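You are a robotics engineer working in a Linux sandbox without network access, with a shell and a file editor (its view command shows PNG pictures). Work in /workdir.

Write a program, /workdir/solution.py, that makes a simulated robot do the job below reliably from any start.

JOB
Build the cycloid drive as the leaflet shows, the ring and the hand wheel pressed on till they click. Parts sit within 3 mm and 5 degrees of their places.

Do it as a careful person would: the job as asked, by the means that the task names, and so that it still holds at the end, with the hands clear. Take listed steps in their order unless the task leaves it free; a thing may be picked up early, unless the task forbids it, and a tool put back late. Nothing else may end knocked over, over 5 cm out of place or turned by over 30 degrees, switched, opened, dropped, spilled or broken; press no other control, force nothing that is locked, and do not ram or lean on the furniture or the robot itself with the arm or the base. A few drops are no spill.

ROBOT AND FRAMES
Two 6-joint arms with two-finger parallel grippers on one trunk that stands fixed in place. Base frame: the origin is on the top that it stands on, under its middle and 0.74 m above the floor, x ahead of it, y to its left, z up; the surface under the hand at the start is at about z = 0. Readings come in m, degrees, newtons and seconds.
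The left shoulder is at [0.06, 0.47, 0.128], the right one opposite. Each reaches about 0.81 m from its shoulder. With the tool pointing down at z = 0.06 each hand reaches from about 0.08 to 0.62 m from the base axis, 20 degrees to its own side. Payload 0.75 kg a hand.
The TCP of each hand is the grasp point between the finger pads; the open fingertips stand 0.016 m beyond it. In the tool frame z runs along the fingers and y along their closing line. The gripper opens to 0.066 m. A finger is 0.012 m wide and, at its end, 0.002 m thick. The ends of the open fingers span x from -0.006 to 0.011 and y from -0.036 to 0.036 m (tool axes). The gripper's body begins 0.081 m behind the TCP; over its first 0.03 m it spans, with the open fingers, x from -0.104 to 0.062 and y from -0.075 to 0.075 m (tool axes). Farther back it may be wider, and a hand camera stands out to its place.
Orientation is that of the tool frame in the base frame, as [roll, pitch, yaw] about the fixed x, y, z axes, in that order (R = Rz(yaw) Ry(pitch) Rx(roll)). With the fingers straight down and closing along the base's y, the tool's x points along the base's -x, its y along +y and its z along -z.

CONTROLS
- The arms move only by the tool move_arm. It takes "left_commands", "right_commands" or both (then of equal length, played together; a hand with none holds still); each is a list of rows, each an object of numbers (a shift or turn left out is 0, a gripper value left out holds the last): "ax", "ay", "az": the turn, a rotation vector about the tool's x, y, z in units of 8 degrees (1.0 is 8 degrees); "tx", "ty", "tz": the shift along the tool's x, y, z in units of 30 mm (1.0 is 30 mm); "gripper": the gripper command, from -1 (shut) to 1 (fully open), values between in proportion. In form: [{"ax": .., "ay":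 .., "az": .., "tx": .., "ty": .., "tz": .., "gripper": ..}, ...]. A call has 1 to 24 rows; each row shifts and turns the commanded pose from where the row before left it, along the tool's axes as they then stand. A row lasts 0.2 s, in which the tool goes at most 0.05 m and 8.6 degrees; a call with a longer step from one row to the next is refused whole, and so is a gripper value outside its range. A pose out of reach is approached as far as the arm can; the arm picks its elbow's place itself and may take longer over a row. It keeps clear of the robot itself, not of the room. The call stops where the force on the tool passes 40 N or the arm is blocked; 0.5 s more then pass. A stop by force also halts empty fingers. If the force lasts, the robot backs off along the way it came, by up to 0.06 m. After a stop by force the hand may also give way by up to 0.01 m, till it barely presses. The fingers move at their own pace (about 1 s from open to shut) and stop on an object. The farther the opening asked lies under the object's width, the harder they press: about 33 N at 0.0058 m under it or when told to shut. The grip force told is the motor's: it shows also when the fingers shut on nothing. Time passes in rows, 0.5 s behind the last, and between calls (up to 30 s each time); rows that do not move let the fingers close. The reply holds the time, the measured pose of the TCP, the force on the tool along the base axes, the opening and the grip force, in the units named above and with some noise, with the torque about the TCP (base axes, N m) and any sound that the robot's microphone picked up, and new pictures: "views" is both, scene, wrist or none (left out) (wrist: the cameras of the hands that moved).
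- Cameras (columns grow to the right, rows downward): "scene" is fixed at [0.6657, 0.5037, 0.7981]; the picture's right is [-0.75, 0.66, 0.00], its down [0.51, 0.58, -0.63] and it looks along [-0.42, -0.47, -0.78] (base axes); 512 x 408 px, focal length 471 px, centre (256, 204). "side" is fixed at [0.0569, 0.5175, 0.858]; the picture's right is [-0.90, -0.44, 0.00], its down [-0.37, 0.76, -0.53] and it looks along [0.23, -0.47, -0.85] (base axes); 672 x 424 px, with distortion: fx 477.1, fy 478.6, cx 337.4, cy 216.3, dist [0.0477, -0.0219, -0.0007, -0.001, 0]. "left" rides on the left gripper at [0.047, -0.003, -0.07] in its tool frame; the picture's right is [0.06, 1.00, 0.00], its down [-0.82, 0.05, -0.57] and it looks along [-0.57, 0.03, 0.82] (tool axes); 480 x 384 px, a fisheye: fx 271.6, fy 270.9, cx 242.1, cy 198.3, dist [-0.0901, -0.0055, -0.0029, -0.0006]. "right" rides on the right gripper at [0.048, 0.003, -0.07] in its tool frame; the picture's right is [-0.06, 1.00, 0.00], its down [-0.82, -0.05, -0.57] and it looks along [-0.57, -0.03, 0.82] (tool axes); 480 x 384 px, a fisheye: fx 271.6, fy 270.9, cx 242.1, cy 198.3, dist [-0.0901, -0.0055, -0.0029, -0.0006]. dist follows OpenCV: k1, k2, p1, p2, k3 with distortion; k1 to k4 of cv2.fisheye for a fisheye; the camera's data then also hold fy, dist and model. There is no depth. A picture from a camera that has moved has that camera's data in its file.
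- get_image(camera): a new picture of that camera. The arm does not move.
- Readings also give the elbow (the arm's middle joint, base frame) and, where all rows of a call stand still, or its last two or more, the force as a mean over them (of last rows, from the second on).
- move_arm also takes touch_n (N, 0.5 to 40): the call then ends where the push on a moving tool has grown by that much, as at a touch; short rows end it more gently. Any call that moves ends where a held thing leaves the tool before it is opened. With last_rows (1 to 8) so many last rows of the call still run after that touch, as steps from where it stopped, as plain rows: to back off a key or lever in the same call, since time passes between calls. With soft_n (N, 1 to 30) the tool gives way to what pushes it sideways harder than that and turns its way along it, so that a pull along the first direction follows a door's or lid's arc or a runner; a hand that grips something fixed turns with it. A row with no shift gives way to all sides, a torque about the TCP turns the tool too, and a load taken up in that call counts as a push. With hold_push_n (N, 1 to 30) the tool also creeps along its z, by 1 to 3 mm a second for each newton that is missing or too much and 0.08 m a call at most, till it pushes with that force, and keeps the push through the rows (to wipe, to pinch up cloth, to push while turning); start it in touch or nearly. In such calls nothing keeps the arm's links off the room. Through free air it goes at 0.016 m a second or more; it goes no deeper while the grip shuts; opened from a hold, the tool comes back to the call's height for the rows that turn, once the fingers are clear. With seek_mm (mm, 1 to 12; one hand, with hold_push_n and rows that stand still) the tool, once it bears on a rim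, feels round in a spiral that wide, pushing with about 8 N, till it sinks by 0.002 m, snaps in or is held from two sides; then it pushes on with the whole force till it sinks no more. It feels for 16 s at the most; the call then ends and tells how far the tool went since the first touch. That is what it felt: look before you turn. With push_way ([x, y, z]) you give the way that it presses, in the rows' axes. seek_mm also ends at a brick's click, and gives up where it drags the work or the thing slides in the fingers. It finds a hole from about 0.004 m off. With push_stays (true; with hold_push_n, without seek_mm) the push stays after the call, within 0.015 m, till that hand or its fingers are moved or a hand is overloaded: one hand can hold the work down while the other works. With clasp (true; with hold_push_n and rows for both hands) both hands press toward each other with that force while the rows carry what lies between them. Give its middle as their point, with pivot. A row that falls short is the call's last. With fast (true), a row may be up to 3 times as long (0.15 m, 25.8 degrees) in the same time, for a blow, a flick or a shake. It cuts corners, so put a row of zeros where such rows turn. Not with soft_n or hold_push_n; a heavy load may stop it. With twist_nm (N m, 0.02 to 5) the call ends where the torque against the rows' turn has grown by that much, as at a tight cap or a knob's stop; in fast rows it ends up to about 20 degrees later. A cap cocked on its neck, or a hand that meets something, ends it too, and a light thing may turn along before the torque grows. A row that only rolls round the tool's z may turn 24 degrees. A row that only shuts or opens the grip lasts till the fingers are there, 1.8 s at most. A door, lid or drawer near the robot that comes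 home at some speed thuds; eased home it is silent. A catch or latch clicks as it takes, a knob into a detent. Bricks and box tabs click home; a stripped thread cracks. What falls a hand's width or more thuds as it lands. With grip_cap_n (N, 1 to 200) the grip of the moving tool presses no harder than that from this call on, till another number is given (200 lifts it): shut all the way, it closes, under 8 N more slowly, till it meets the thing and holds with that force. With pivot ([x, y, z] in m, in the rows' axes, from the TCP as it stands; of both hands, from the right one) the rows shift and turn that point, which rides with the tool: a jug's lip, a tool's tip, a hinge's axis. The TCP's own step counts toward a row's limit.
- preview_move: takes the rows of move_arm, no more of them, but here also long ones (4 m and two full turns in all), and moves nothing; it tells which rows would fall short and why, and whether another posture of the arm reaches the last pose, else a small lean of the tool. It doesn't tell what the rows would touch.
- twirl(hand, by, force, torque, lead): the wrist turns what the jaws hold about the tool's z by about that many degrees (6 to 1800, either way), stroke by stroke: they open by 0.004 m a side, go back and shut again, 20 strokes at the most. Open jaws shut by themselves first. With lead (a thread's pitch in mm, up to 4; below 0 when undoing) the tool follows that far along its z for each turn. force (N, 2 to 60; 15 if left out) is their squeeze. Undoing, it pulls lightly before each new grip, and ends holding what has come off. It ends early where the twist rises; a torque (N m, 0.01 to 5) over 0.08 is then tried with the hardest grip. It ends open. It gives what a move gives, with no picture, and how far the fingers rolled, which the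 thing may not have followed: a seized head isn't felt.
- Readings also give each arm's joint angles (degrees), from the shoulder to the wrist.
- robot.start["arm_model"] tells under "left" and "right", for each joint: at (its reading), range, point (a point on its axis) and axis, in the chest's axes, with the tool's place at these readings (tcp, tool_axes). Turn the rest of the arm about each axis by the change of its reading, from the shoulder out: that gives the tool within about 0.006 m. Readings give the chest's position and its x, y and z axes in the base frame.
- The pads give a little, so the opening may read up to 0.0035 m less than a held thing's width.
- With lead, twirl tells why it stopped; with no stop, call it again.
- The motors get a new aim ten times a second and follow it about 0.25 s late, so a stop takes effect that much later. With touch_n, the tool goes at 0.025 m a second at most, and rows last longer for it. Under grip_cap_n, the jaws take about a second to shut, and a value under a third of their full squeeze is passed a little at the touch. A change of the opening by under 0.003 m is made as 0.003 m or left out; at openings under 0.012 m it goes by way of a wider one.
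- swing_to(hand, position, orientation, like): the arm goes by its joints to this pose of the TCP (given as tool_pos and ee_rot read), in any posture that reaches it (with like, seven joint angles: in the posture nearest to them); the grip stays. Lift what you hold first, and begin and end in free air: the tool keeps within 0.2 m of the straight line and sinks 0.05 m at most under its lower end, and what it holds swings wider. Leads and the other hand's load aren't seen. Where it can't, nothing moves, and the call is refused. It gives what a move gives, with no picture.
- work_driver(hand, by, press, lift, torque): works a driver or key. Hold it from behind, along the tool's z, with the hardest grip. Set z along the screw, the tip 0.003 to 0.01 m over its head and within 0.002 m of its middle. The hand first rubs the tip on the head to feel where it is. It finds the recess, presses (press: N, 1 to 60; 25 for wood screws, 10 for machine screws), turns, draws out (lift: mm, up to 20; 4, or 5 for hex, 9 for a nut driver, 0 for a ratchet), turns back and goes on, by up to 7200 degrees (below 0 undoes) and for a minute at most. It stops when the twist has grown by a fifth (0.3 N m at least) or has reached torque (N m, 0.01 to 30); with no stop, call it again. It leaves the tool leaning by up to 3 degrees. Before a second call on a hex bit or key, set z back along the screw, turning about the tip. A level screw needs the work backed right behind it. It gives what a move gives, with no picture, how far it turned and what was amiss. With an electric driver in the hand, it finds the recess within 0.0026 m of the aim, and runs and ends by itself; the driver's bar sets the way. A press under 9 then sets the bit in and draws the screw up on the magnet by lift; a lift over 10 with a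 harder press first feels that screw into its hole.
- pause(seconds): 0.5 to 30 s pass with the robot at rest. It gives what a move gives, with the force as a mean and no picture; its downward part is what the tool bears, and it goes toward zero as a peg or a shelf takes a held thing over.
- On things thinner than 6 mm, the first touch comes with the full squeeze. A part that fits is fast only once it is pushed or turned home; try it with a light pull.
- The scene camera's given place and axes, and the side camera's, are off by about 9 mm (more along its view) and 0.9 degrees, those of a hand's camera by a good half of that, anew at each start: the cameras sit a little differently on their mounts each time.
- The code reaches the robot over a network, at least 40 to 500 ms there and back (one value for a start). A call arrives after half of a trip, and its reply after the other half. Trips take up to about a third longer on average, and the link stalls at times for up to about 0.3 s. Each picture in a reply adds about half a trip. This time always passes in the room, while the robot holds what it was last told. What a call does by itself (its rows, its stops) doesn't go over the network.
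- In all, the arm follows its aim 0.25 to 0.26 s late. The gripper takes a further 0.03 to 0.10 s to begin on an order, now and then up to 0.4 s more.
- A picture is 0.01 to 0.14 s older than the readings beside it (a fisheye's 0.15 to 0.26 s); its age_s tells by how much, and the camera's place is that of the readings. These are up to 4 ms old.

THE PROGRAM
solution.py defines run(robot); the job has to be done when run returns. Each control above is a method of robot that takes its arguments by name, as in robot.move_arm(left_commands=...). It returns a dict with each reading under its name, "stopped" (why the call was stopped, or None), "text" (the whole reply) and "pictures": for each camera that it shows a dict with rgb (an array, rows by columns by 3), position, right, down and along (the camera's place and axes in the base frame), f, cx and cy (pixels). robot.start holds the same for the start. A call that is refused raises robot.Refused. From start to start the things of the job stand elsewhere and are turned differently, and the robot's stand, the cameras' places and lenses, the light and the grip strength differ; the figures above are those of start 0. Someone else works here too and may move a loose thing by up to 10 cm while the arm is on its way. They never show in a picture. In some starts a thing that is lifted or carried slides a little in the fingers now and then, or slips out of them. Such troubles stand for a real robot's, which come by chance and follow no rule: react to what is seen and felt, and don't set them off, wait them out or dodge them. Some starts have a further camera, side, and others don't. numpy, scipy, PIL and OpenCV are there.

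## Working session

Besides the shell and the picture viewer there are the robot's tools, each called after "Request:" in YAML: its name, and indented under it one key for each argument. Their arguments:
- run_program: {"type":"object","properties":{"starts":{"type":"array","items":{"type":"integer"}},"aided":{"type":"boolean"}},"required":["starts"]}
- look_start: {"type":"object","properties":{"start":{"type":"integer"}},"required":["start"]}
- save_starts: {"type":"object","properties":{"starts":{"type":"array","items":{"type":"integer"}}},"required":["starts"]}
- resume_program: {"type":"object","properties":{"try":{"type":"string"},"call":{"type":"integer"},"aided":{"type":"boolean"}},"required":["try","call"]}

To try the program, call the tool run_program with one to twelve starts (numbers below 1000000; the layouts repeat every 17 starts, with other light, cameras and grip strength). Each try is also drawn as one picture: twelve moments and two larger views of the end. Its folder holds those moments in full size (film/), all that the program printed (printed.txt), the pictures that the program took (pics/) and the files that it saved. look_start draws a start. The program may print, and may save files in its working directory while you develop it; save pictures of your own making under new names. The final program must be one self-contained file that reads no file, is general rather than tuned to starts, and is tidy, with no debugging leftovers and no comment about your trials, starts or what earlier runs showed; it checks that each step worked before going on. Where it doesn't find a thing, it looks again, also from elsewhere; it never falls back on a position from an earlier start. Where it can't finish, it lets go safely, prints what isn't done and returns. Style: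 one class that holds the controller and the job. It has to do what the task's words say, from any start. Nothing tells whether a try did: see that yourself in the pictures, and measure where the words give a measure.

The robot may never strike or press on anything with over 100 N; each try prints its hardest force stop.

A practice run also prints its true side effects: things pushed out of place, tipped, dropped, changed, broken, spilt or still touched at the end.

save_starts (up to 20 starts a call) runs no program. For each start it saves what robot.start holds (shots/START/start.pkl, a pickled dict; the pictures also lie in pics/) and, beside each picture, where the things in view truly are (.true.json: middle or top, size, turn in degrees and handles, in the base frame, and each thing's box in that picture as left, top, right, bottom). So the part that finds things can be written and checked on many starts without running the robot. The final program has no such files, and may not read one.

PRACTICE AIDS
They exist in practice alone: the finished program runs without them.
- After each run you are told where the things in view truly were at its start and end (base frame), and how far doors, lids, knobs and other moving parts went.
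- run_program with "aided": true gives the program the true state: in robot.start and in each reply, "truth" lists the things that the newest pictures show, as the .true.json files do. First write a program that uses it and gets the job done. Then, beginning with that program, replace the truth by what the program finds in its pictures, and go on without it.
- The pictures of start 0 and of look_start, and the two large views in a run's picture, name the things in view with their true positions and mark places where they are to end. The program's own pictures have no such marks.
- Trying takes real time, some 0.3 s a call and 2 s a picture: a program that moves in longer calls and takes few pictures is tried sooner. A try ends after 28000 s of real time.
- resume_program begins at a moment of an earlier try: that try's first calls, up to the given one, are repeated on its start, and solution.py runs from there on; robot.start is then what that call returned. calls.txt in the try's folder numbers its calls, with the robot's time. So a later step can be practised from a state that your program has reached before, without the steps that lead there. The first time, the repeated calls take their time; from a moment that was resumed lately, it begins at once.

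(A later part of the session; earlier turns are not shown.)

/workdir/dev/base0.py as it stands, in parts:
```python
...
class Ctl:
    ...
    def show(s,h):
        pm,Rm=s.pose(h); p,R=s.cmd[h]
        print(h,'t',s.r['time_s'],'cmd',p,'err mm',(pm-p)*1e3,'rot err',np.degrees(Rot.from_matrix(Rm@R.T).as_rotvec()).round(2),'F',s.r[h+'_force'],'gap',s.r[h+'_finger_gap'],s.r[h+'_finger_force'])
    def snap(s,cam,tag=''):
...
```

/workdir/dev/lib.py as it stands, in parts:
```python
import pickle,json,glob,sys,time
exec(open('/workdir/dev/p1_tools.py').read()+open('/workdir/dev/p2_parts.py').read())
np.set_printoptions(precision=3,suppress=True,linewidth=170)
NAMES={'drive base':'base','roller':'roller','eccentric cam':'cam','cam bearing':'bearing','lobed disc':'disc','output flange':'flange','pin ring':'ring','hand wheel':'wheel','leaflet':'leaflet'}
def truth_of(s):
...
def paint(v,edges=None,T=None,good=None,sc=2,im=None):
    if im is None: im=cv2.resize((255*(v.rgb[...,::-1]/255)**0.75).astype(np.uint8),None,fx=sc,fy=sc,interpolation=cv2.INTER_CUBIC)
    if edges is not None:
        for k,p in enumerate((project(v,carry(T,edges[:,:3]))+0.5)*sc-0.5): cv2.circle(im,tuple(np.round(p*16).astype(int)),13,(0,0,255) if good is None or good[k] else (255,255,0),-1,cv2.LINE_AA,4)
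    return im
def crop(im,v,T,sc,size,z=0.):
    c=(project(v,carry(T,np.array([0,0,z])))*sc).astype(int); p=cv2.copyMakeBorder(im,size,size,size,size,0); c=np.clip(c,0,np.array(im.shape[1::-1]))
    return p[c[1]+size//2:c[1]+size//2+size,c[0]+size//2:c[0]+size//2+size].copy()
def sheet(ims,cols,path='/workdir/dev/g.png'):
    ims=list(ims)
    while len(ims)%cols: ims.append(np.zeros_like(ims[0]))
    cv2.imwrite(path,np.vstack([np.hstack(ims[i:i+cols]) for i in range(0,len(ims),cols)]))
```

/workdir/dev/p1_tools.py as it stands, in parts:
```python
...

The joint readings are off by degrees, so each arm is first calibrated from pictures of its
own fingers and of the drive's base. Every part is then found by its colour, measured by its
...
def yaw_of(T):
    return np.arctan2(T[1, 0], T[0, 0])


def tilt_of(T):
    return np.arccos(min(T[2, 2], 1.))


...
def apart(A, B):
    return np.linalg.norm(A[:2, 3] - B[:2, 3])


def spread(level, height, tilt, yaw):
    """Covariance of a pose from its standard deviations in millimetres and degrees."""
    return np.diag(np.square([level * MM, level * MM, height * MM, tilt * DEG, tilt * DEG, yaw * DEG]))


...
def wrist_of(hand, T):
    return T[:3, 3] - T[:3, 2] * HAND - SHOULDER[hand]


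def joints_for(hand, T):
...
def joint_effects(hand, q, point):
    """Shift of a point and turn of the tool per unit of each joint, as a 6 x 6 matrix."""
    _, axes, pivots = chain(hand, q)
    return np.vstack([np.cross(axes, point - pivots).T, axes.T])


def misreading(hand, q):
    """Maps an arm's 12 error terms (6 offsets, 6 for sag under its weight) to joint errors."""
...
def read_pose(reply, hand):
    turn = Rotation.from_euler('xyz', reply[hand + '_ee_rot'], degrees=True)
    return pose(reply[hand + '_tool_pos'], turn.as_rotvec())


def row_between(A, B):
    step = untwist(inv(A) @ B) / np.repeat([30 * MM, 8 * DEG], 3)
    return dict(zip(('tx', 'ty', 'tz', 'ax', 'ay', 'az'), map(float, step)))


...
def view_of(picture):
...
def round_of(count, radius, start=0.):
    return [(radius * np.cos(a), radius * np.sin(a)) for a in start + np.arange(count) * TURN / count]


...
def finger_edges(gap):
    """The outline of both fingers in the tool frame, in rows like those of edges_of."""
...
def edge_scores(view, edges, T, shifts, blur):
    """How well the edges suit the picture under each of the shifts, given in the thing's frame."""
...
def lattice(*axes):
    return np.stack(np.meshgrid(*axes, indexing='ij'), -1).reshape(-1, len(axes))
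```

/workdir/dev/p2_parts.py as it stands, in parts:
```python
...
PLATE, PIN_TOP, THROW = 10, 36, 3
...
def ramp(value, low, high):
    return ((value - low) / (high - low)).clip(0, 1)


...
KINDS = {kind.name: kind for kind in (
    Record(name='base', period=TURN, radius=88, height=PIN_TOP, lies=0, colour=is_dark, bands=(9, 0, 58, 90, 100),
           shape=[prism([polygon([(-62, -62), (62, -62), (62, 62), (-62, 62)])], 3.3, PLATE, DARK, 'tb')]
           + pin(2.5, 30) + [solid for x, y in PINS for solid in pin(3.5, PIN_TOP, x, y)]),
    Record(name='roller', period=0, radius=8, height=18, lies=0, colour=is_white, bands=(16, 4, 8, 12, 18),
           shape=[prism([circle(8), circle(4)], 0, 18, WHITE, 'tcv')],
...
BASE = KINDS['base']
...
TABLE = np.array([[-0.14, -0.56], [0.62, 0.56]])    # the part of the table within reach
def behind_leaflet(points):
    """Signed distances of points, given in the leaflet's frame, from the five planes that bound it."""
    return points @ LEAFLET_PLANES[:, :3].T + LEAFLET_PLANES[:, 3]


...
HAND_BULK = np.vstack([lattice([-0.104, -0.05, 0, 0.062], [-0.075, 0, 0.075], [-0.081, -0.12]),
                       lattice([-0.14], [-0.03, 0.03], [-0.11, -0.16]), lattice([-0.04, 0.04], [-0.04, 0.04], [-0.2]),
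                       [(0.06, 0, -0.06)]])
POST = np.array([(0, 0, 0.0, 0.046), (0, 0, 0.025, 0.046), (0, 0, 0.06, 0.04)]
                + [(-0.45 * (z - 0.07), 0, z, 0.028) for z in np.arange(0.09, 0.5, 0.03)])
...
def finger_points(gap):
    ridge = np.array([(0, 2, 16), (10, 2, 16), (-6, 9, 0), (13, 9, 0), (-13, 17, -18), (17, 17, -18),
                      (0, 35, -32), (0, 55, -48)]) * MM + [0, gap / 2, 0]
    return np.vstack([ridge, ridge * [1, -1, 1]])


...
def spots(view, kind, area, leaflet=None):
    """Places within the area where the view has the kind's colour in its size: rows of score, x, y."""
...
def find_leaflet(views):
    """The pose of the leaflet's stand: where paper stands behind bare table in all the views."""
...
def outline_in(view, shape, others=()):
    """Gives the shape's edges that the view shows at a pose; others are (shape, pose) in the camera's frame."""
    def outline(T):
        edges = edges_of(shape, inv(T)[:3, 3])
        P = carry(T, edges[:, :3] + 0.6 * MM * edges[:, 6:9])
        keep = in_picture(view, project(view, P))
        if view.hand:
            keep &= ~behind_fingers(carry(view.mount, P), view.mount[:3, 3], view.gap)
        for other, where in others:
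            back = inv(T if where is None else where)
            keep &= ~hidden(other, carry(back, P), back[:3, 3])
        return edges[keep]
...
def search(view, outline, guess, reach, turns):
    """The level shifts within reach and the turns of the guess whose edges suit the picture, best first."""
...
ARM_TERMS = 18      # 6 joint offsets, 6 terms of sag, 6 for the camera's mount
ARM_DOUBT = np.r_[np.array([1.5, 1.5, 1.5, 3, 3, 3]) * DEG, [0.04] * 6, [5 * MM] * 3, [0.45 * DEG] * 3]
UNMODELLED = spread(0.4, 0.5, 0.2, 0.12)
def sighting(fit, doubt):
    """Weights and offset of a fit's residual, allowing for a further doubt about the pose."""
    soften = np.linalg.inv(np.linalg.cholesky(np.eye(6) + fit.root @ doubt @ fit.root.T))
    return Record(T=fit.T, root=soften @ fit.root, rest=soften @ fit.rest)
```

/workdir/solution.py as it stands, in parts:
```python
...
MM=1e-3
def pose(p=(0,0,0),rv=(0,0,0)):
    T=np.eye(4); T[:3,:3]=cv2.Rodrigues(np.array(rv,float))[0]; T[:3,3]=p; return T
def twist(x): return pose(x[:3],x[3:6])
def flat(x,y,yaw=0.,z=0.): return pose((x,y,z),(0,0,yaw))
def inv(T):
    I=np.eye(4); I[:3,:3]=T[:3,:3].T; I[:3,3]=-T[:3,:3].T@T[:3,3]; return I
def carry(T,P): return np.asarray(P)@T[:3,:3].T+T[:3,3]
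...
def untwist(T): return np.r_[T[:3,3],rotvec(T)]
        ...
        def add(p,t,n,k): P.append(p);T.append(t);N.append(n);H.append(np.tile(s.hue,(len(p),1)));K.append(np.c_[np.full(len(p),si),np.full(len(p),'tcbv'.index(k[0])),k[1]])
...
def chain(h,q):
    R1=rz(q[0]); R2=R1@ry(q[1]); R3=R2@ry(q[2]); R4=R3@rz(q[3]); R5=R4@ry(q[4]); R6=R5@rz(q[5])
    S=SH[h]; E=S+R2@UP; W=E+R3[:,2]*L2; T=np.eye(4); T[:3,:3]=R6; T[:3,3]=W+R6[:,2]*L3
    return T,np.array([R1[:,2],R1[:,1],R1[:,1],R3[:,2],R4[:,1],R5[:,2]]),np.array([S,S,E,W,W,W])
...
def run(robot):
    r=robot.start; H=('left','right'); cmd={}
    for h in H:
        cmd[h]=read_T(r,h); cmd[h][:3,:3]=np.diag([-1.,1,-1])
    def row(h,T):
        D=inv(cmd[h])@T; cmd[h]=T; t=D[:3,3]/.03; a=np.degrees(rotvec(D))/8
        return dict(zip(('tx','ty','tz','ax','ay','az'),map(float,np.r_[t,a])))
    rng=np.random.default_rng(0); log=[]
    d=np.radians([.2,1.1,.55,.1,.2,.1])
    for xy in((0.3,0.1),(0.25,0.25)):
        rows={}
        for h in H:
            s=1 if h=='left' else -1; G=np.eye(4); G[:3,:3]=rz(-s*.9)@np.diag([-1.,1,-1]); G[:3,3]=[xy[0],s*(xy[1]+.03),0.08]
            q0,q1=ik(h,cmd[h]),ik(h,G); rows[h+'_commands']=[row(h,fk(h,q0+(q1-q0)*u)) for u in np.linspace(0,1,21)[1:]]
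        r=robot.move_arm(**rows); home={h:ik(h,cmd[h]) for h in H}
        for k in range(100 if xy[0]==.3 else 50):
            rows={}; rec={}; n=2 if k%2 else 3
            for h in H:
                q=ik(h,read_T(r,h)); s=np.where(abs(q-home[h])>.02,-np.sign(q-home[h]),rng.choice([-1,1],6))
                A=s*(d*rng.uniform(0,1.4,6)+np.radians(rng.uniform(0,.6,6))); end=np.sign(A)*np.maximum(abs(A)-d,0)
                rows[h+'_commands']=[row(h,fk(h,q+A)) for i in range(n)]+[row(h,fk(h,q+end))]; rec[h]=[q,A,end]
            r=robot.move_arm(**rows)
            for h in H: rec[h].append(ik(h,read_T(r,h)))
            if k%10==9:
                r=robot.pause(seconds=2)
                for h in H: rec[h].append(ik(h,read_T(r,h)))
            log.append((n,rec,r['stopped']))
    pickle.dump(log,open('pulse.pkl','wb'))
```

```bash
cd /workdir; cat > dev/p3_class.py <<'E'


class Trouble(Exception):
    """A step did not work out; the text says how."""


class CycloidBuilder:
    """The controller of both arms and the job."""

    def __init__(self, robot):
        self.robot = robot
        self.arms = []
        for i, hand in enumerate(HANDS):
            start = read_pose(robot.start, hand)
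            self.arms.append(Record(
                name=hand, terms=slice(i * ARM_TERMS, (i + 1) * ARM_TERMS), command=start, held=None, parked=False,
                mount=inv(start) @ view_of(robot.start['pictures'][hand]).T, calibrated=False,
                lead=np.c_[np.zeros(6), DEAD_BAND], lead_doubt=np.array([np.diag([b, b / 3]) ** 2 for b in DEAD_BAND])))
        self.heard = ''
        self.note(robot.start)
        # The unknowns of the calibration: both arms' terms, then x, y and yaw of each mark.
        self.first_guess = np.zeros(2 * ARM_TERMS)
        self.first_doubt = np.tile(ARM_DOUBT, 2)
        self.terms = self.first_guess.copy()
        self.doubt = np.diag(self.first_doubt ** 2)
        self.sightings = []
        self.leaflet = None
        self.base = None
        self.loose = []         # parts on the table
        self.built = []         # parts on the base, with their poses in its frame

    # ------------------------------------------------------------ calibration

    def tool(self, arm, q=None):
        """The true pose of the tool at these joint readings."""
        q = arm.q if q is None else q
        return chain(arm.name, q + misreading(arm.name, q) @ self.terms[arm.terms][:12])[0]

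    def mount(self, arm):
        return arm.mount @ twist(self.terms[arm.terms][12:])

    def aim(self, arm, T):
        """The joint readings at which the tool truly has this pose."""
        q = joints_for(arm.name, T)
        return q - misreading(arm.name, q - self.terms[arm.terms][:6]) @ self.terms[arm.terms][:12]

    def new_mark(self, T, height, level_doubt, yaw_doubt):
        """Adds a thing that stands still near T to the unknowns."""
        mark = Record(terms=slice(len(self.terms), len(self.terms) + 3), height=height)
        place, doubt = [T[0, 3], T[1, 3], yaw_of(T)], np.array([level_doubt, level_doubt, yaw_doubt])
        self.terms, self.first_guess = np.r_[self.terms, place], np.r_[self.first_guess, place]
        self.first_doubt = np.r_[self.first_doubt, doubt]
        self.doubt = np.pad(self.doubt, (0, 3))
        self.doubt[mark.terms, mark.terms] = np.diag(doubt ** 2)
        return mark

    def expect(self, arm, q, mark):
        """Pose of a mark (None: the tool) in the camera's frame, and how it depends on the unknowns."""
        errors = misreading(arm.name, q)
        q = q + errors @ self.terms[arm.terms][:12]
        tool = chain(arm.name, q)[0]
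        camera = tool @ self.mount(arm)
        T = tool if mark is None else flat(*self.terms[mark.terms], mark.height)
        J = np.zeros((6, len(self.terms)))
        own, axes = J[:, arm.terms], camera[:3, :3]
        own[:3, 12:15], own[3:, 15:] = -axes, -axes
        own[:3, 15:] = -np.cross(axes.T, T[:3, 3] - camera[:3, 3]).T
        if mark is not None:
            own[:, :12] = -joint_effects(arm.name, q, T[:3, 3]) @ errors
            J[[0, 1, 5], mark.terms] = np.eye(3)
        return inv(camera) @ T, np.kron(np.eye(2), T[:3, :3].T) @ J

    def learn(self, view, mark, fit, rounds=1):
        """Adds a fit to the sightings and solves for all unknowns again."""
        doubt = spread(0.1, 0.1, 0.08, 0.08) if mark is None else UNMODELLED
        self.sightings.append((view.arm, view.q, mark, sighting(fit, doubt)))
        for _ in range(rounds):
            rows, misses = [], []
            for arm, q, seen_mark, seen in self.sightings:
                T, J = self.expect(arm, q, seen_mark)
                miss = seen.root @ untwist(inv(seen.T) @ T) + seen.rest
                size = miss @ miss if seen.settled else 0
                weight = 1 / np.sqrt(1 + size / 20)
                rows.append(weight * seen.root @ J)
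                misses.append(weight * miss)
                seen.settled = True
            J, stiffness = np.vstack(rows), 1 / self.first_doubt ** 2
            self.doubt = np.linalg.inv(J.T @ J + np.diag(stiffness))
            self.terms -= self.doubt @ (J.T @ np.concatenate(misses) + stiffness * (self.terms - self.first_guess))
        self.place_view(view)

    def place_view(self, view):
        view.mount = self.mount(view.arm)
        view.T = self.tool(view.arm, view.q) @ view.mount
        return view

    def calibrate_mount(self, arm):
        """Finds where the camera sits on the hand from the outline of the open fingers."""
        view = self.look(arm)
        edges, guess = finger_edges(view.gap), inv(view.mount)
        shifts = lattice(*[np.arange(-13.5, 14, 1.5) * MM] * 3)
        guess = guess @ pose(shifts[edge_scores(view, edges, guess, shifts, 2.5).argmax()])
        fit = fit_pose(view, lambda T: edges, guess, spread(5, 5, 0.6, 0.6), (10, 6, 4, 3, 2, 2))
        if fit.share > 0.6:
            self.learn(view, None, fit, rounds=3)
        return fit.share > 0.6

    def calibrate(self, arm):
        """Looks at the base from many sides, which shows how the arm's joints are misread."""
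        tours = zip(np.linspace(-150, 150, 9), (0, 18, -18) * 3, (0.19, 0.16, 0.22) * 3)
        good = 0
        for roll, side, distance in sorted(tours, key=lambda tour: tour[0] * -np.sign(arm.q[5] + 1e-9)):
            T = self.viewpoint(arm, self.base.T[:3, 3], distance, roll * DEG, side * DEG)
            if T is not None:
                self.travel(arm, T, FULL_GAP)
                view = self.look(arm)
                good += self.measure(view, self.base) or self.rediscover(view, self.base)
        if good < 4:
            raise Trouble(f'the {arm.name} camera hardly sees the base')
        arm.calibrated = True

    # ------------------------------------------------------------ moving

    def note(self, reply):
        for arm in self.arms:
            arm.q = joints_for(arm.name, read_pose(reply, arm.name))
            arm.gap, arm.squeeze = reply[arm.name + '_finger_gap'], reply[arm.name + '_finger_force']
        self.heard += reply.get('text', '')

    def send(self, arm, rows, **options):
        reply = self.robot.move_arm(**{arm.name + '_commands': rows}, **options)
        self.note(reply)
        if reply['stopped']:
            self.lose_track(arm)
        return reply

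    def lose_track(self, arm):
        """After the robot has moved its own aim, counts it from where the arm stands."""
        arm.command = chain(arm.name, arm.q + arm.lead[:, 0])[0]
        arm.lead_doubt[:, 0, 0] += DEAD_BAND ** 2

    def drive(self, arm, goals, speed=0.04, gap=None, free=True):
        """Moves through joint goals. The command leads each joint by its friction, then eases off so
        that nothing creeps. What the joints miss in free air corrects the lead."""
        path = [arm.q]
        for goal in goals:
            poses = [chain(arm.name, q)[0] for q in np.linspace(path[-1], goal, 5)]
            steps = np.array([untwist(inv(A) @ B) for A, B in zip(poses, poses[1:])]).reshape(4, 2, 3)
            count = int(np.ceil((4 * np.linalg.norm(steps, axis=2) / [speed, 7.5 * DEG]).max() + 1e-9))
            shares = np.arange(1, count + 1) / count
            path += list(path[-1] + (np.r_[shares[:-1], 1 - 0.3 / count, 1] if count > 2 else shares)[:, None] * (goal - path[-1]))
        ways = np.sign(np.diff(path, axis=0)) * (abs(np.diff(path, axis=0)) > 1e-5)
        bias, band = arm.lead.T
        commands = list(path[1:] + bias + ways * band)
        commands += [commands[-1], commands[-1], path[-1] + bias]
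        rows = []
        for q in commands:
            start, end = arm.command, chain(arm.name, q)[0]
            step = untwist(inv(start) @ end)
            count = int(max(np.linalg.norm(step[:3]) / 0.048, np.linalg.norm(step[3:]) / (8.4 * DEG))) + 1
            poses = [start @ twist(step * i / count) for i in range(count + 1)]
            rows += [row_between(A, B) for A, B in zip(poses, poses[1:])]
            arm.command = end
        if gap is not None:
            rows[0]['gripper'] = min(2 * gap / FULL_GAP - 1, 1.)
        for i in range(0, len(rows), 24):
            reply = self.send(arm, rows[i:i + 24])
            if reply['stopped']:
                raise Trouble(f'the {arm.name} arm was stopped: {reply["stopped"]}')
        if free:
            travelled = np.linalg.norm((path[-1] - path[0])[1:5]) + 0.3 * np.linalg.norm(path[-1] - path[0])
            for lead, doubt, way, miss, usual in zip(arm.lead, arm.lead_doubt, ways[-1], path[-1] - arm.q, DEAD_BAND):
                doubt += np.diag([(usual + 0.3 * DEG) * (travelled + 0.04), usual * (0.2 * travelled + 0.03)]) ** 2
                if way:
                    gain = doubt @ [1, way] / ([1, way] @ doubt @ [1, way] + (0.04 * DEG + 0.08 * usual) ** 2)
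                    lead += gain * miss
                    lead[1] = np.clip(lead[1], 0.3 * usual, 2.5 * usual)
                    doubt -= np.outer(gain, [1, way] @ doubt)

    def settle(self, arm, T, point=TIP, level=0.3 * MM, height=1.2 * MM, tilt=0.7 * DEG, tries=7):
        """Brings a point of the tool to its place at pose T. The last bit is left to the light wrist joints."""
        goal = self.aim(arm, T)
        for _ in range(tries):
            effects = joint_effects(arm.name, joints_for(arm.name, T), carry(T, point))
            miss = effects @ (goal - arm.q)
            trim = np.r_[0, 0, 0, np.linalg.solve(effects[[0, 1, 5], 3:], miss[[0, 1, 5]])]
            left = miss - effects @ trim
            if np.hypot(*miss[:2]) < level and abs(miss[2]) < height and np.linalg.norm(miss[3:]) < tilt:
                return True
            fine = abs(left[2]) < height and np.linalg.norm(left[3:]) < 0.9 * tilt
            self.drive(arm, [arm.q + trim if fine else goal], speed=0.015)
        return False

    def grip(self, arm, gap, force=200):
        self.send(arm, [{'gripper': min(2 * gap / FULL_GAP - 1, 1.)}], grip_cap_n=force)

    def clearance(self, arm, T, gap, spared=()):
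        """The least room round the hand and its load at this pose, less a margin for the bulky part."""
        fine = finger_points(gap)
        if arm.held:
            rim = np.c_[round_of(10, arm.held.kind.radius * MM), np.zeros(10)]
            fine = np.vstack([fine, carry(arm.held.in_hand, rim)])
        points = carry(T, np.vstack([HAND_BULK, fine]))
        margin = np.r_[np.full(len(HAND_BULK), 0.012), np.zeros(len(fine))]
        room = np.where(margin > 0, points[:, 2], 1.)
        room = np.minimum(room, (np.linalg.norm(points[:, None] - POST[:, :3], axis=2) - POST[:, 3]).min(1))
        if self.leaflet is not None:
            room = np.minimum(room, behind_leaflet(carry(inv(self.leaflet), points)).max(1) - 0.004)
        posts = [(*SHOULDER[hand][:2], 0.105, 0.06) for hand in HANDS]
        posts += [(*thing.T[:2, 3], thing.kind.radius * MM, thing.T[2, 3] + thing.kind.height * MM)
                  for thing in self.loose if not any(thing is other for other in spared)]
        if self.base is not None:
            outside = (abs(carry(inv(self.base.T), points)[:, :2]) - 0.062).max(1)
            tops = [PIN_TOP * MM] + [part.seat[2, 3] + part.kind.height * MM for part in self.built]
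            off_base = np.minimum(np.maximum(outside, points[:, 2] - PLATE * MM), np.maximum(
                np.linalg.norm(points[:, :2] - self.base.T[:2, 3], axis=1) - 0.055, points[:, 2] - max(tops)))
            working = any(self.base is other for other in spared)
            room = np.minimum(room, np.where(working & (margin == 0), 1., off_base))
        posts = np.array(posts)
        beside = np.linalg.norm(points[:, None, :2] - posts[:, :2], axis=2) - posts[:, 2]
        return (np.minimum(room, np.maximum(beside, points[:, 2:] - posts[:, 3]).min(1)) - margin).min()

    def strain(self, arm, T, gap, spared=(), least=0.001):
        """What a pose costs: infinite if it is out of reach or hits something, else the less the roomier."""
        stretch = np.linalg.norm(wrist_of(arm.name, T))
        if stretch > REACH:
            return np.inf
        q = self.aim(arm, T)
        slack = np.minimum(q - JOINT_LOW, JOINT_HIGH - q).min()
        room = self.clearance(arm, T, gap, spared) - least if slack > 0 else 0
        if room <= 0:
            return np.inf
        return (3 * ramp(stretch, REACH - 0.035, REACH) ** 2 + 2 * ramp(-slack, -12 * DEG, 0)
                + 6 * ramp(-room, -0.015, 0) ** 2 + ramp(-room, -0.04, 0))

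    def aloft(self, arm, q, height, radius):
        """The joints with the tool at least that high and drawn in to that distance from the shoulder."""
        T = self.tool(arm, q)
        T[2, 3] = max(T[2, 3], height)
        wrist = wrist_of(arm.name, T)
        radius = min(radius, np.sqrt(max((REACH - 0.005) ** 2 - wrist[2] ** 2, 0.04)))
        T[:2, 3] -= wrist[:2] * max(0, 1 - radius / np.hypot(*wrist[:2]))
        return self.aim(arm, T)

    def travel(self, arm, T, gap=None):
        """Takes the hand through free air to a pose, with the other arm out of the way."""
        for other in self.arms:
            if other is not arm:
                self.park(other)
        arm.parked = False
        self.fly(arm, self.aim(arm, T), gap)

    def fly(self, arm, goal, gap=None):
        def room(q):
            return self.clearance(arm, self.tool(arm, q), max(arm.gap, gap or 0))

        enough = min(room(arm.q), room(goal), 0.02 if arm.calibrated else 0.04) - 0.003
        routes = [[goal]] + [[self.aloft(arm, q, height, radius) for q in (arm.q, goal)] + [goal]
                             for radius, height in product((1, 0.4, 0.3), (0.12, 0.2, 0.3))]
        rooms = []
        for route in routes:
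            rooms.append(min(room(q) for a, b in zip([arm.q] + route, route) for q in np.linspace(a, b, 14)))
            if rooms[-1] >= enough:
                break
        self.drive(arm, routes[int(np.argmax(rooms))], gap=gap)

    def station(self, arm, bearing, radius, height=0.25, lean=10 * DEG, roll=0.):
        """A pose high over the table, at a bearing from straight ahead toward the other arm."""
        yaw = bearing * (1 if arm.name == 'right' else -1)
        return flat(*SHOULDER[arm.name][:2], yaw) @ pose((radius, 0, height), (0, -lean, 0)) @ DOWN @ flat(yaw=roll)

    def park(self, arm):
        if not arm.parked:
            self.fly(arm, self.aim(arm, self.station(arm, 0, 0.24, 0.22, 0)))
            arm.parked = True

    def viewpoint(self, arm, target, distance, roll, side=0.):
        """A safe pose with about this roll of the hand, from which the camera has the target in plain sight."""
        to_target = target - SHOULDER[arm.name]
        sight = self.mount(arm)[:3, 3] + distance * np.array([-0.26, 0, 0.966])
        best, least = None, np.inf
        for lean, turn in product(np.arange(-10, 41, 10) * DEG, (0, -20 * DEG, 20 * DEG)):
            T = (pose(target, (0, 0, np.arctan2(to_target[1], to_target[0]))) @ pose(turn=(side, -lean, 0))
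                 @ DOWN @ flat(yaw=roll + turn) @ pose(-sight))
            cost = self.strain(arm, T, FULL_GAP, least=0.01 if arm.calibrated else 0.025) + 2 * abs(lean) + 2 * abs(turn)
            if cost < least:
                best, least = T, cost
        return best

    # ------------------------------------------------------------ seeing

    def look(self, arm):
        reply = self.send(arm, [{'tx': 0.}], views='wrist')
        view = view_of(reply['pictures'][arm.name])
        view.hand, view.arm, view.q, view.gap = arm.name, arm, arm.q, arm.gap
        return self.place_view(view)

    def outline(self, view, thing):
        """The outline of a thing in a view, less what the parts on the base and in the hand hide."""
        others = []
        if thing is self.base:
            others = [(part.kind.shape, part.seat, True) for part in self.built]
        elif any(thing is part for part in self.built):
            base = inv(view.T) @ self.base.T
            others = [(part.kind.shape, base @ part.seat, False) for part in self.built if part is not thing]
            others.append((BASE.shape, base, False))
        if view.arm.held and view.arm.held is not thing:
            others.append((view.arm.held.kind.shape, inv(view.mount) @ view.arm.held.in_hand, False))
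        return outline_in(view, thing.kind.shape, others)

    def measure(self, view, thing):
        """Refines the pose of a thing that stands where its mark has it. Tells whether it was there."""
        guess, J = self.expect(view.arm, view.q, thing.mark)
        doubt = J @ self.doubt @ J.T + UNMODELLED
        unsure = np.sqrt(np.trace(doubt[:3, :3]) + doubt[5, 5] * (thing.kind.radius * MM) ** 2)
        span = np.clip(2 * unsure * view.f[0] / np.linalg.norm(guess[:3, 3]), 4, 16)
        fit = fit_pose(view, self.outline(view, thing), guess, doubt, np.geomspace(span, 2, 5))
        return self.accept(view, thing, fit, thing.mark)

    def accept(self, view, thing, fit, mark):
        if fit is None or fit.share < 0.6:
            return False
        self.learn(view, mark, fit, rounds=1 if view.arm.calibrated else 4)
        thing.mark, thing.T = mark, view.T @ fit.T
        return True

    def recognise(self, view, thing, x, y):
        """The best fit of a thing near a place, however it is turned."""
        kind, outline = thing.kind, self.outline(view, thing)
        period = TURN / 4 if kind is BASE else kind.period
        turns = np.linspace(-period / 2, period / 2, int(period * kind.radius / 4.5) + 1, endpoint=False)
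        guess = inv(view.T) @ flat(x, y, yaw_of(thing.T), thing.foot)
        found = search(view, outline, guess, 12 * MM, turns)[:1]
        if kind is BASE:
            found = [T @ flat(yaw=i * period) for T in found for i in range(4)]
        doubt = spread(4, 1.5, 0.6, 8) if view.arm.calibrated else spread(8, 12, 4, 8)
        span = max(4, (3 if view.arm.calibrated else 7) * MM * view.f[0] / np.linalg.norm(guess[:3, 3]))
        fits = [fit_pose(view, outline, T, doubt, np.geomspace(span, 2, 6)) for T in found]
        return max(filter(None, fits), key=lambda fit: fit.share, default=None)

    def rediscover(self, view, thing, reach=0.13):
        """Searches the view for a thing that is not where it was."""
        area = thing.T[:2, 3] + [[-reach], [reach]]
        for _, x, y in spots(view, thing.kind, area, self.leaflet)[:3]:
            fit = self.recognise(view, thing, x, y)
            if fit and fit.share > 0.65:
                return self.accept(view, thing, fit, self.new_mark(view.T @ fit.T, thing.foot, 0.05, 0.3))
        return False

    def survey(self, arm):
        """Pictures of the arm's half of the table from high up."""
        views = []
        for bearing, radius in ((55, 0.42), (80, 0.42), (110, 0.25), (80, 0.25), (45, 0.27), (10, 0.27)):
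            self.travel(arm, self.station(arm, bearing * DEG, radius), FULL_GAP)
            views.append(self.look(arm))
        return views

    def find_base(self, views):
        base = Record(kind=BASE, T=flat(), foot=0., mark=None)
        found = [(*row, view) for view in views for row in spots(view, BASE, TABLE, self.leaflet)[:1]]
        self.base = base
        fits = [(self.recognise(view, base, x, y), view) for _, x, y, view in sorted(found, key=lambda row: -row[0])[:4]]
        fits = sorted((entry for entry in fits if entry[0]), key=lambda entry: -entry[0].good.sum() * entry[0].share)
        for fit, view in fits:
            if self.accept(view, base, fit, self.new_mark(view.T @ fit.T, 0., 0.1, 0.3)):
                return
        self.base = None
        raise Trouble('the base is not in sight')

    def take_stock(self, views):
        """Lists the loose parts that the views show."""
        self.loose = []
        for kind in list(KINDS.values())[1:]:
            groups = []
            for view in views:
                for score, x, y in spots(self.place_view(view), kind, TABLE, self.leaflet):
                    if score < 0.55 or (abs(carry(inv(self.base.T), [x, y, 0])[:2]) < 0.062).all():
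                        continue
                    thing = Record(kind=kind, T=flat(x, y), foot=kind.lies * MM, mark=None)
                    fit = self.recognise(view, thing, x, y)
                    if fit and fit.share > 0.55:
                        thing.T, thing.score = view.T @ fit.T, score * fit.share
                        group = next((group for group in groups if apart(group[0].T, thing.T) < 0.014), None)
                        groups.append([thing]) if group is None else group.append(thing)
            groups.sort(key=lambda group: -sum(thing.score ** 3 for thing in group))
            self.loose += [max(group, key=lambda thing: thing.score) for group in groups[:7 if kind.name == 'roller' else 1]]

    def get_ready(self):
        for arm in self.arms:
            self.calibrate_mount(arm)
        views = [view for arm in self.arms for view in self.survey(arm)]
        self.leaflet = find_leaflet(views)
        self.find_base(views)
        for arm in self.arms[::-1]:
            self.calibrate(arm)
        self.leaflet = find_leaflet([self.place_view(view) for view in views])
        self.take_stock(views)
E
python - <<'E'
s=open('/workdir/dev/p2_parts.py').read()
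s=s.replace("""        for other, where in others:
            back = inv(T if where is None else where)
""","""        for other, where, attached in others:
            back = inv(T @ where if attached else where)
""").replace("""others are (shape, pose) in the camera's frame.\"\"\"""","""others, which may hide them, are
    (shape, pose, attached), with the pose in the shape's frame if attached, else in the camera's.\"\"\"""")
s=s.replace("return Record(T=fit.T, root=soften @ fit.root, rest=soften @ fit.rest)","return Record(T=fit.T, root=soften @ fit.root, rest=soften @ fit.rest, settled=False)")
open('/workdir/dev/p2_parts.py','w').write(s)
E
cat > dev/hooks.py <<'E'


# ================= dev only
import pickle, time, traceback, base64, zlib
np.set_printoptions(precision=2, suppress=True, linewidth=200)
NAMES={'drive base':'base','roller':'roller','eccentric cam':'cam','cam bearing':'bearing','lobed disc':'disc','output flange':'flange','pin ring':'ring','hand wheel':'wheel'}
LOG=open('log.txt','w'); VIEWS=[]; FITS=[]; MOVES=[]
def log(*a): print(*a,file=LOG,flush=True)
def show(T): return '%s yaw %.1f tilt %.1f'%((T[:3,3]*1e3).round(1),yaw_of(T)/DEG,tilt_of(T)/DEG)
_fit=fit_pose
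def fit_pose(view,outline,guess,cov,spans):
    f=_fit(view,outline,guess,cov,spans)
    if f is not None: f.guess=guess; f.cov=cov
    return f
class Counting:
    def __init__(s,robot): s.robot=robot; s.start=robot.start; s.Refused=robot.Refused; s.n=0; s.truth={}; s.t=0
    def __getattr__(s,name):
        def call(**kw):
            s.n+=1; r=getattr(s.robot,name)(**kw); s.t=r.get('time_s',s.t); s.last=r
            if r.get('truth'): s.truth=r['truth']
            if r.get('stopped'): log('  STOPPED',s.n,r['stopped'])
            for l in r['text'].split('\n'):
                if any(w in l.lower() for w in('sound','click','thud','heard')): log('  HEARD',s.n,l[:200])
            return r
        return call
class Dev(CycloidBuilder):
    def __init__(s,robot): super().__init__(Counting(robot)); s.t0=time.time()
    def say(s,*a): log('[%d %.0fs]'%(s.robot.n,s.robot.t),*a)
    def true(s,name,T=None):
        c=[t for t in s.robot.truth if NAMES.get(t['name'])==name]
        if not c: return ''
        t=min(c,key=lambda t:0 if T is None else np.linalg.norm(np.array(t['centre'][:2])-T[:2,3]))
        return 'TRUE %s yaw %s tilt %s'%(np.array([*t['centre'][:2],t['foot_top_z'][0]])*1e3,t['yaw'],t['tilt'])
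    def look(s,arm):
        v=super().look(arm); v.id=len(VIEWS)
        VIEWS.append(dict(rgb=cv2.imencode('.png',v.rgb.astype(np.uint8))[1],f=v.f,c=v.c,dist=v.dist,hand=v.hand,q=v.q,gap=v.gap,T=v.T,mount=v.mount,call=s.robot.n,truth=s.robot.truth))
        return v
    def record(s,view,thing,fit,tag):
        if fit is None: s.say('  fit',tag,thing.kind.name,'v%d'%view.id,None); return
        FITS.append(dict(view=view.id,name=thing.kind.name,tag=tag,T=fit.T,edges=fit.edges.astype(np.float32),good=fit.good,guess=fit.guess,cov=fit.cov))
        s.say('  fit#%d'%(len(FITS)-1),tag,thing.kind.name,'v%d'%view.id,'%.2f/%d'%(fit.share,len(fit.good)),'d',untwist(inv(fit.guess)@fit.T)/np.repeat([MM,DEG],3),show(view.T@fit.T),s.true(thing.kind.name,view.T@fit.T))
    def accept(s,view,thing,fit,mark):
        s.record(view,thing,fit,'acc'); return super().accept(view,thing,fit,mark)
    def drive(s,arm,goals,*a,**k):
        q0=arm.q; lead=arm.lead.copy()
        try: return super().drive(arm,goals,*a,**k)
        finally: MOVES.append((s.robot.n,arm.name,q0,goals[-1],arm.q,lead,k.get('free',True),s.robot.last[arm.name+'_force'],s.robot.last[arm.name+'_wrist_torque']))
    def settle(s,arm,T,point=TIP,*a,**k):
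        n=s.robot.n; ok=super().settle(arm,T,point,*a,**k)
        s.say('  settle',ok,s.robot.n-n,(carry(s.tool(arm),point)-carry(T,point))*1e3,untwist(s.tool(arm)@inv(T))[3:]/DEG); return ok
    def report(s):
        for a in s.arms: s.say(a.name,'off',s.terms[a.terms][:6]/DEG,'sag',s.terms[a.terms][6:12]/DEG,'mount',s.terms[a.terms][12:]/np.repeat([MM,DEG],3),'lead',(a.lead/DEG).T.ravel())
        s.say('leaflet',show(s.leaflet),'base',show(s.base.T))
        for t in s.loose: s.say(t.kind.name,show(t.T),'%.2f'%getattr(t,'score',0))
    def checkpoint(s):
        things=[s.base]+s.loose+s.built+[a.held for a in s.arms if a.held]
        for t in things: t.kind=t.kind.name
        pickle.dump({k:v for k,v in vars(s).items() if k not in('robot','heard','views')},open('state_%d.pkl'%s.robot.n,'wb'))
        for t in things: t.kind=KINDS[t.kind]
        s.say('CHECKPOINT')
    def restore(s,blob):
        vars(s).update(pickle.loads(zlib.decompress(base64.b64decode(blob))))
        for t in [s.base]+s.loose+s.built+[a.held for a in s.arms if a.held]: t.kind=KINDS[t.kind]
        s.note(s.robot.start)
def run(robot):
    d=Dev(robot)
    try:
        if STATE: d.restore(STATE)
        experiment(d)
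    except Exception: log(traceback.format_exc()); print(traceback.format_exc()[-600:])
    finally:
        pickle.dump((VIEWS,FITS,MOVES),open('dev.pkl','wb')); print('calls',d.robot.n,'t',d.robot.t,'real',round(time.time()-d.t0),'cpu',round(time.process_time()))
E
cat > dev/build.py <<'E'
import sys,zlib,base64,glob
src=''.join(open(f).read() for f in sorted(glob.glob('/workdir/dev/p[0-9]_*.py')))
if len(sys.argv)>1:
    state=base64.b64encode(zlib.compress(open(sys.argv[2],'rb').read())).decode() if len(sys.argv)>2 else ''
    src+=open('/workdir/dev/hooks.py').read()+f'STATE={state!r}\n'+open(sys.argv[1]).read()
compile(src,'solution.py','exec'); open('/workdir/solution.py','w').write(src); print(len(src.split('\n')),'lines')
E
cat > dev/e1.py <<'E'
def experiment(d):
    d.get_ready(); d.report(); d.checkpoint()
    seen=set()
    for t in sorted(d.loose,key=lambda t:t.T[1,3]):
        if t.kind.name in seen: continue
        seen.add(t.kind.name); arm=d.arms[int(t.T[1,3]<0)]; t.mark=d.new_mark(t.T,t.foot,.005,.1)
        for roll,side,dist in((-140,0,.135),(-90,20,.135),(-30,-20,.14),(20,0,.125),(80,25,.14),(140,-25,.14)):
            T=d.viewpoint(arm,t.T[:3,3]+[0,0,t.kind.height*MM],dist,roll*DEG,side*DEG)
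            if T is not None:
                d.travel(arm,T); v=d.look(arm); keep=d.sightings[:]; VIEWS[-1]['of']=(t.kind.name,t.T)
                g,J=d.expect(arm,v.q,t.mark); d.record(v,t,fit_pose(v,d.outline(v,t),inv(v.T)@t.T,spread(4,.5,.2,8),(10,6,4,3,2)),'shape')
E
python dev/build.py dev/e1.py
```

```text
1112 lines
```

Request:
run_program:
  starts: [0,5]
  aided: true

```text
start 0: the program ran to its end; ended at 367 s after 147 calls; force stops 0; side effects: none; picture: runs/009_start0/film.png
truly, at the start (base frame, m): drive base middle [0.311, -0.031, 0.018], turned -90.0 degrees; roller middle [0.201, 0.416, 0.009], turned -153.0 degrees; roller middle [0.407, -0.006, 0.009], turned -19.0 degrees; roller middle [0.372, 0.067, 0.009], turned 159.0 degrees; roller middle [0.167, 0.177, 0.009], turned 124.0 degrees; roller middle [0.516, 0.262, 0.009], turned 80.0 degrees; roller middle [0.3, 0.369, 0.009], turned 10.0 degrees; roller middle [0.266, 0.173, 0.009], turned 79.0 degrees; eccentric cam middle [0.195, -0.019, 0.021], turned -109.0 degrees; cam bearing middle [0.435, -0.204, 0.005], turned 92.0 degrees; lobed disc middle [0.307, -0.164, 0.014], turned -91.0 degrees; output flange middle [0.289, -0.262, 0.014], turned -60.0 degrees; pin ring middle [0.391, 0.237, 0.012], turned -89.0 degrees; hand wheel middle [0.169, -0.104, 0.009], turned -59.0 degrees; disc rest middle [0.307, -0.164, 0.005], turned -91.0 degrees; ring rest middle [0.391, 0.237, 0.005], turned -89.0 degrees
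truly, at the end (base frame, m): drive base middle [0.311, -0.031, 0.018], turned -90.0 degrees; roller middle [0.201, 0.416, 0.009], turned -153.0 degrees; roller middle [0.407, -0.006, 0.009], turned -19.0 degrees; roller middle [0.372, 0.067, 0.009], turned 159.0 degrees; roller middle [0.167, 0.177, 0.009], turned 124.0 degrees; roller middle [0.516, 0.262, 0.009], turned 80.0 degrees; roller middle [0.3, 0.369, 0.009], turned 10.0 degrees; roller middle [0.266, 0.173, 0.009], turned 79.0 degrees; eccentric cam middle [0.195, -0.019, 0.021], turned -109.0 degrees; cam bearing middle [0.435, -0.204, 0.005], turned 92.0 degrees; lobed disc middle [0.307, -0.164, 0.014], turned -91.0 degrees; output flange middle [0.289, -0.262, 0.014], turned -60.0 degrees; pin ring middle [0.391, 0.237, 0.012], turned -89.0 degrees; hand wheel middle [0.169, -0.104, 0.009], turned -59.0 degrees; ring rest middle [0.391, 0.237, 0.005], turned -89.0 degrees; leaflet middle [0.589, 0.005, 0.133], turned -90.0 degrees
calls 147 t 366.8 real 296 cpu 37

start 5: the program ran to its end; ended at 431 s after 154 calls; force stops 0; side effects: none; picture: runs/009_start5/film.png
truly, at the start (base frame, m): drive base middle [0.223, 0.058, 0.018], turned 86.0 degrees; roller middle [0.329, 0.066, 0.009], turned 170.0 degrees; roller middle [0.16, 0.206, 0.009], turned -66.0 degrees; roller middle [0.058, 0.06, 0.009], turned -34.0 degrees; roller middle [0.205, 0.231, 0.009], turned -78.0 degrees; roller middle [0.1, 0.025, 0.009], turned -68.0 degrees; roller middle [0.367, 0.098, 0.009], turned 84.0 degrees; roller middle [0.215, -0.043, 0.009], turned 95.0 degrees; eccentric cam middle [0.022, -0.104, 0.021], turned 168.0 degrees; cam bearing middle [0.359, -0.206, 0.005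], turned 79.0 degrees; lobed disc middle [0.31, -0.092, 0.014], turned -122.0 degrees; output flange middle [0.142, -0.084, 0.014], turned 127.0 degrees; pin ring middle [0.316, 0.203, 0.012], turned -94.0 degrees; hand wheel middle [0.217, -0.178, 0.009], turned -102.0 degrees; disc rest middle [0.31, -0.092, 0.005], turned -122.0 degrees; leaflet middle [0.526, 0.038, 0.133], turned -90.0 degrees
truly, at the end (base frame, m): drive base middle [0.223, 0.058, 0.018], turned 86.0 degrees; roller middle [0.329, 0.066, 0.009], turned 170.0 degrees; roller middle [0.16, 0.206, 0.009], turned -66.0 degrees; roller middle [0.058, 0.06, 0.009], turned -34.0 degrees; roller middle [0.205, 0.231, 0.009], turned -78.0 degrees; roller middle [0.1, 0.025, 0.009], turned -68.0 degrees; roller middle [0.367, 0.098, 0.009], turned 84.0 degrees; roller middle [0.215, -0.043, 0.009], turned 95.0 degrees; eccentric cam middle [0.022, -0.104, 0.021], turned 168.0 degrees; cam bearing middle [0.359, -0.206, 0.005], turned 79.0 degrees; lobed disc middle [0.31, -0.092, 0.014], turned -122.0 degrees; output flange middle [0.142, -0.084, 0.014], turned 127.0 degrees; pin ring middle [0.316, 0.203, 0.012], turned -94.0 degrees; hand wheel middle [0.217, -0.178, 0.009], turned -102.0 degrees; ring rest middle [0.316, 0.203, 0.005], turned -94.0 degrees; leaflet middle [0.526, 0.038, 0.133], turned -90.0 degrees
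calls 154 t 430.6 real 341 cpu 39
```

```bash
cd /workdir; grep -v shape runs/009_start0/log.txt | cut -c1-190 | sed 's/  */ /g'; grep -v "fit#" runs/009_start5/log.txt | cut -c1-190 | sed 's/  */ /g'
```

```text
[28 48s] fit#0 acc base v4 0.90/335 d [ 24.5 15.49 -24.25 -2.4 2.07 -13.25] [281.2 -28.8 -24.2] yaw -93.1 tilt 3.2 TRUE [311. -31. 0.] yaw -90.0 tilt 0
[31 61s] fit#1 acc base v14 0.05/328 d [-2.6 5.39 6.43 3.08 1.2 -1.89] [306.1 -42.4 6.4] yaw -95.2 tilt 3.3 TRUE [311. -31. 0.] yaw -90.0 tilt 0
[31 61s] fit#2 acc base v14 0.93/317 d [-0.63 0.71 -1.02 2.04 0.45 0.25] [314.5 -22.7 -1. ] yaw -88.8 tilt 2.1 TRUE [311. -31. 0.] yaw -90.0 tilt 0
[33 66s] fit#3 acc base v15 0.94/352 d [ 1.74 0.44 1.49 -0.01 -0.16 -0.09] [304.1 -28. 1.5] yaw -89.1 tilt 0.2 TRUE [311. -31. 0.] yaw -90.0 tilt 0
[35 70s] fit#4 acc base v16 0.85/335 d [ 0.45 0.28 0.4 0.33 0.24 -0.05] [304.6 -25.1 0.4] yaw -88.9 tilt 0.4 TRUE [311. -31. 0.] yaw -90.0 tilt 0
[37 74s] fit#5 acc base v17 0.88/349 d [-0.79 -1.56 -0.54 -0.24 0.2 -0.07] [302.1 -24.8 -0.5] yaw -89.7 tilt 0.3 TRUE [311. -31. 0.] yaw -90.0 tilt 0
[39 78s] fit#6 acc base v18 0.94/338 d [ 0.1 -0.08 -0.24 0.07 0.01 -0.04] [303.1 -26.4 -0.2] yaw -89.7 tilt 0.1 TRUE [311. -31. 0.] yaw -90.0 tilt 0
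[41 81s] fit#7 acc base v19 0.88/307 d [ 0.12 -0.41 -0.71 0.2 -0.03 0.13] [302.6 -26.5 -0.7] yaw -89.6 tilt 0.2 TRUE [311. -31. 0.] yaw -90.0 tilt 0
[43 85s] fit#8 acc base v20 0.93/336 d [-0.18 0.28 -0.51 -0.1 0.05 -0.09] [302.7 -26.5 -0.5] yaw -89.9 tilt 0.1 TRUE [311. -31. 0.] yaw -90.0 tilt 0
[47 98s] fit#9 acc base v21 0.95/349 d [ 2.18 17.96 6.05 0.53 -2.34 -3.22] [320.5 -28.8 6.1] yaw -93.1 tilt 2.4 TRUE [311. -31. 0.] yaw -90.0 tilt 0
[49 102s] fit#10 acc base v22 0.93/326 d [-0.9 0.58 0.47 -0.03 0.07 0.12] [309.2 -29. 0.5] yaw -90.5 tilt 0.1 TRUE [311. -31. 0.] yaw -90.0 tilt 0
[51 105s] fit#11 acc base v23 0.94/341 d [-0.34 -0.9 -0.26 -0.09 0.18 -0.16] [308.2 -29.9 -0.3] yaw -90.8 tilt 0.2 TRUE [311. -31. 0.] yaw -90.0 tilt 0
[53 110s] fit#12 acc base v24 0.95/332 d [ 0.67 -0.94 0.27 -0.04 -0.24 0.02] [308.4 -31. 0.3] yaw -90.8 tilt 0.2 TRUE [311. -31. 0.] yaw -90.0 tilt 0
[55 113s] fit#13 acc base v25 0.96/352 d [ 0.29 -0.35 -0.22 0.03 -0.04 -0.04] [308.5 -30.2 -0.2] yaw -90.8 tilt 0.0 TRUE [311. -31. 0.] yaw -90.0 tilt 0
[57 118s] fit#14 acc base v26 0.92/340 d [ 0.45 -0.01 0.66 0.03 -0.1 -0. ] [308.8 -30.4 0.7] yaw -90.7 tilt 0.1 TRUE [311. -31. 0.] yaw -90.0 tilt 0
[57 118s] left off [-1.74 0.12 0.01 4. -0.39 -3.94] sag [-0.2 -0.24 1.24 0.51 2. 2.21] mount [ 5.69 2.43 -9.18 -0.03 0.59 -0.3 ] lead [ 0.04 -0.94 -0.24 -0.79 -0.06 0.37 0.1 
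[57 118s] right off [-0.88 0.2 -0.13 1.65 1.52 0.81] sag [-0.49 0.28 0.04 -0.12 2.5 2.35] mount [-6.02 5.29 2.21 -0.19 -0.32 -0.14] lead [ 0.81 0.43 -0.31 -1.1 0.25 1.01 0.0
[57 118s] leaflet [486.9 -2. 0. ] yaw 0.0 tilt 0.0 base [308.9 -30.1 0.5] yaw -90.8 tilt 0.0
[57 118s] roller [370.8 68.7 -0.4] yaw -0.0 tilt 0.1 0.81
[57 118s] roller [405.8 -5. -0.3] yaw -0.0 tilt 0.1 0.78
[57 118s] roller [165.8 180.1 -0.3] yaw -0.0 tilt 0.0 0.89
[57 118s] roller [265.3 175.2 -0.4] yaw 8.4 tilt 0.1 0.89
[57 118s] roller [515.2 263.1 -0.3] yaw -0.1 tilt 0.1 0.73
[57 118s] roller [300.1 369.8 -0.2] yaw -7.0 tilt 0.0 0.81
[57 118s] roller [634.5 224.4 -0. ] yaw -0.2 tilt 0.0 0.35
[57 118s] cam [193.9 -22. -0.2] yaw 111.2 tilt 0.2 0.95
[57 118s] bearing [ 431.7 -205.2 -0.2] yaw 4.5 tilt 0.0 0.96
[57 118s] disc [ 306.6 -167.3 5.4] yaw -31.6 tilt 0.5 0.91
[57 118s] flange [ 292.8 -259.7 -0.6] yaw -60.8 tilt 0.3 0.85
[57 118s] ring [389.9 237.7 9.4] yaw 13.9 tilt 0.1 0.89
[57 118s] wheel [ 166.7 -103.7 -1.2] yaw 8.2 tilt 0.4 1.00
[57 118s] CHECKPOINT
[59 139s] left off [ 0.55 -1. 0.3 -2.78 -2.92 -3.01] sag [ 1.11 0.04 2.96 -0.02 2.19 2.39] mount [ 2.35 -0.32 -1.7 0.49 0.09 -0.4 ] lead [ 0.23 -0.72 -0.04 -0.61 0.02 0.43 0.14
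[59 139s] right off [-1.92 -0.75 0.2 2.82 0.48 -0.71] sag [ 0.23 0.19 0.65 -0.72 2.68 2.91] mount [-2.48 -0.55 -2.42 -0.03 0.21 -0.17] lead [ 0.89 0.64 -0.55 -1.07 0.47 1.09 0.1
[59 139s] leaflet [436.3 32. 0. ] yaw -1.1 tilt 0.0 base [231.2 56.1 0.5] yaw 85.7 tilt 0.1
[59 139s] roller [109.6 23.8 -0.2] yaw 5.0 tilt 0.1 0.90
[59 139s] roller [67.2 59.5 -0.4] yaw 2.6 tilt 0.1 0.99
[59 139s] roller [224.1 -46.6 -0.4] yaw -0.6 tilt 0.1 0.87
[59 139s] roller [337.1 62.7 -0.2] yaw 5.9 tilt 0.1 0.84
[59 139s] roller [375.6 94.5 -0.2] yaw -5.8 tilt 0.1 0.78
[59 139s] roller [168.8 204.4 -0.2] yaw 7.1 tilt 0.1 0.84
[59 139s] roller [213.9 229.7 -0.3] yaw 0.0 tilt 0.1 0.93
[59 139s] cam [ 30.1 -104.1 -0.1] yaw 177.1 tilt 0.1 1.00
[59 139s] bearing [ 364.3 -209.4 -0.2] yaw 3.8 tilt 0.0 0.98
[59 139s] disc [ 323. -105.1 5.6] yaw -2.6 tilt 0.2 0.96
[59 139s] flange [143.9 -94.4 -1. ] yaw 6.1 tilt 0.3 0.87
[59 139s] ring [324.1 200.2 10.8] yaw 7.9 tilt 0.3 0.88
[59 139s] wheel [ 225.4 -184.6 -1. ] yaw 9.8 tilt 0.6 0.98
[59 139s] CHECKPOINT
```

```bash
cd /workdir; cat >> dev/lib.py <<'E'
def load(run):
    V,F,M=pickle.load(open(glob.glob(f'/workdir/runs/{run}')[0]+'/dev.pkl','rb')); return V,F,M
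def mkview(d):
    v=Record(**d); v.rgb=cv2.imdecode(d['rgb'],1).astype(np.float32); v.fisheye=True; v.colours=None; return v
E
cat > dev/sf.py <<'E'
# show fits: run, filter expression on (i,f), scale, size, cols [, raw]
import sys; sys.path.insert(0,'dev')
from lib import *
V,F,M=load(sys.argv[1]); sc=float(sys.argv[3]); size=int(sys.argv[4]); ims=[]
for i,f in enumerate(F):
    if eval(sys.argv[2],dict(i=i,**f)):
        v=mkview(V[f['view']]); im=paint(v,None if len(sys.argv)>6 else f['edges'].astype(float),f['T'],f['good'],sc)
        im=crop(im,v,f['T'],sc,size,KINDS[f['name']].height*MM/2) if size else im
        im=cv2.rotate(im,cv2.ROTATE_180); cv2.putText(im,f"{i} {f['tag']} {f['good'].mean():.2f}",(3,14),0,.45,(0,255,255),1); ims.append(im)
sheet(ims,int(sys.argv[5]))
E
python dev/sf.py 009_start5 "tag=='shape' and name in ('disc','flange','wheel','cam')" 2.2 330 6
```

```text
(no output)
```

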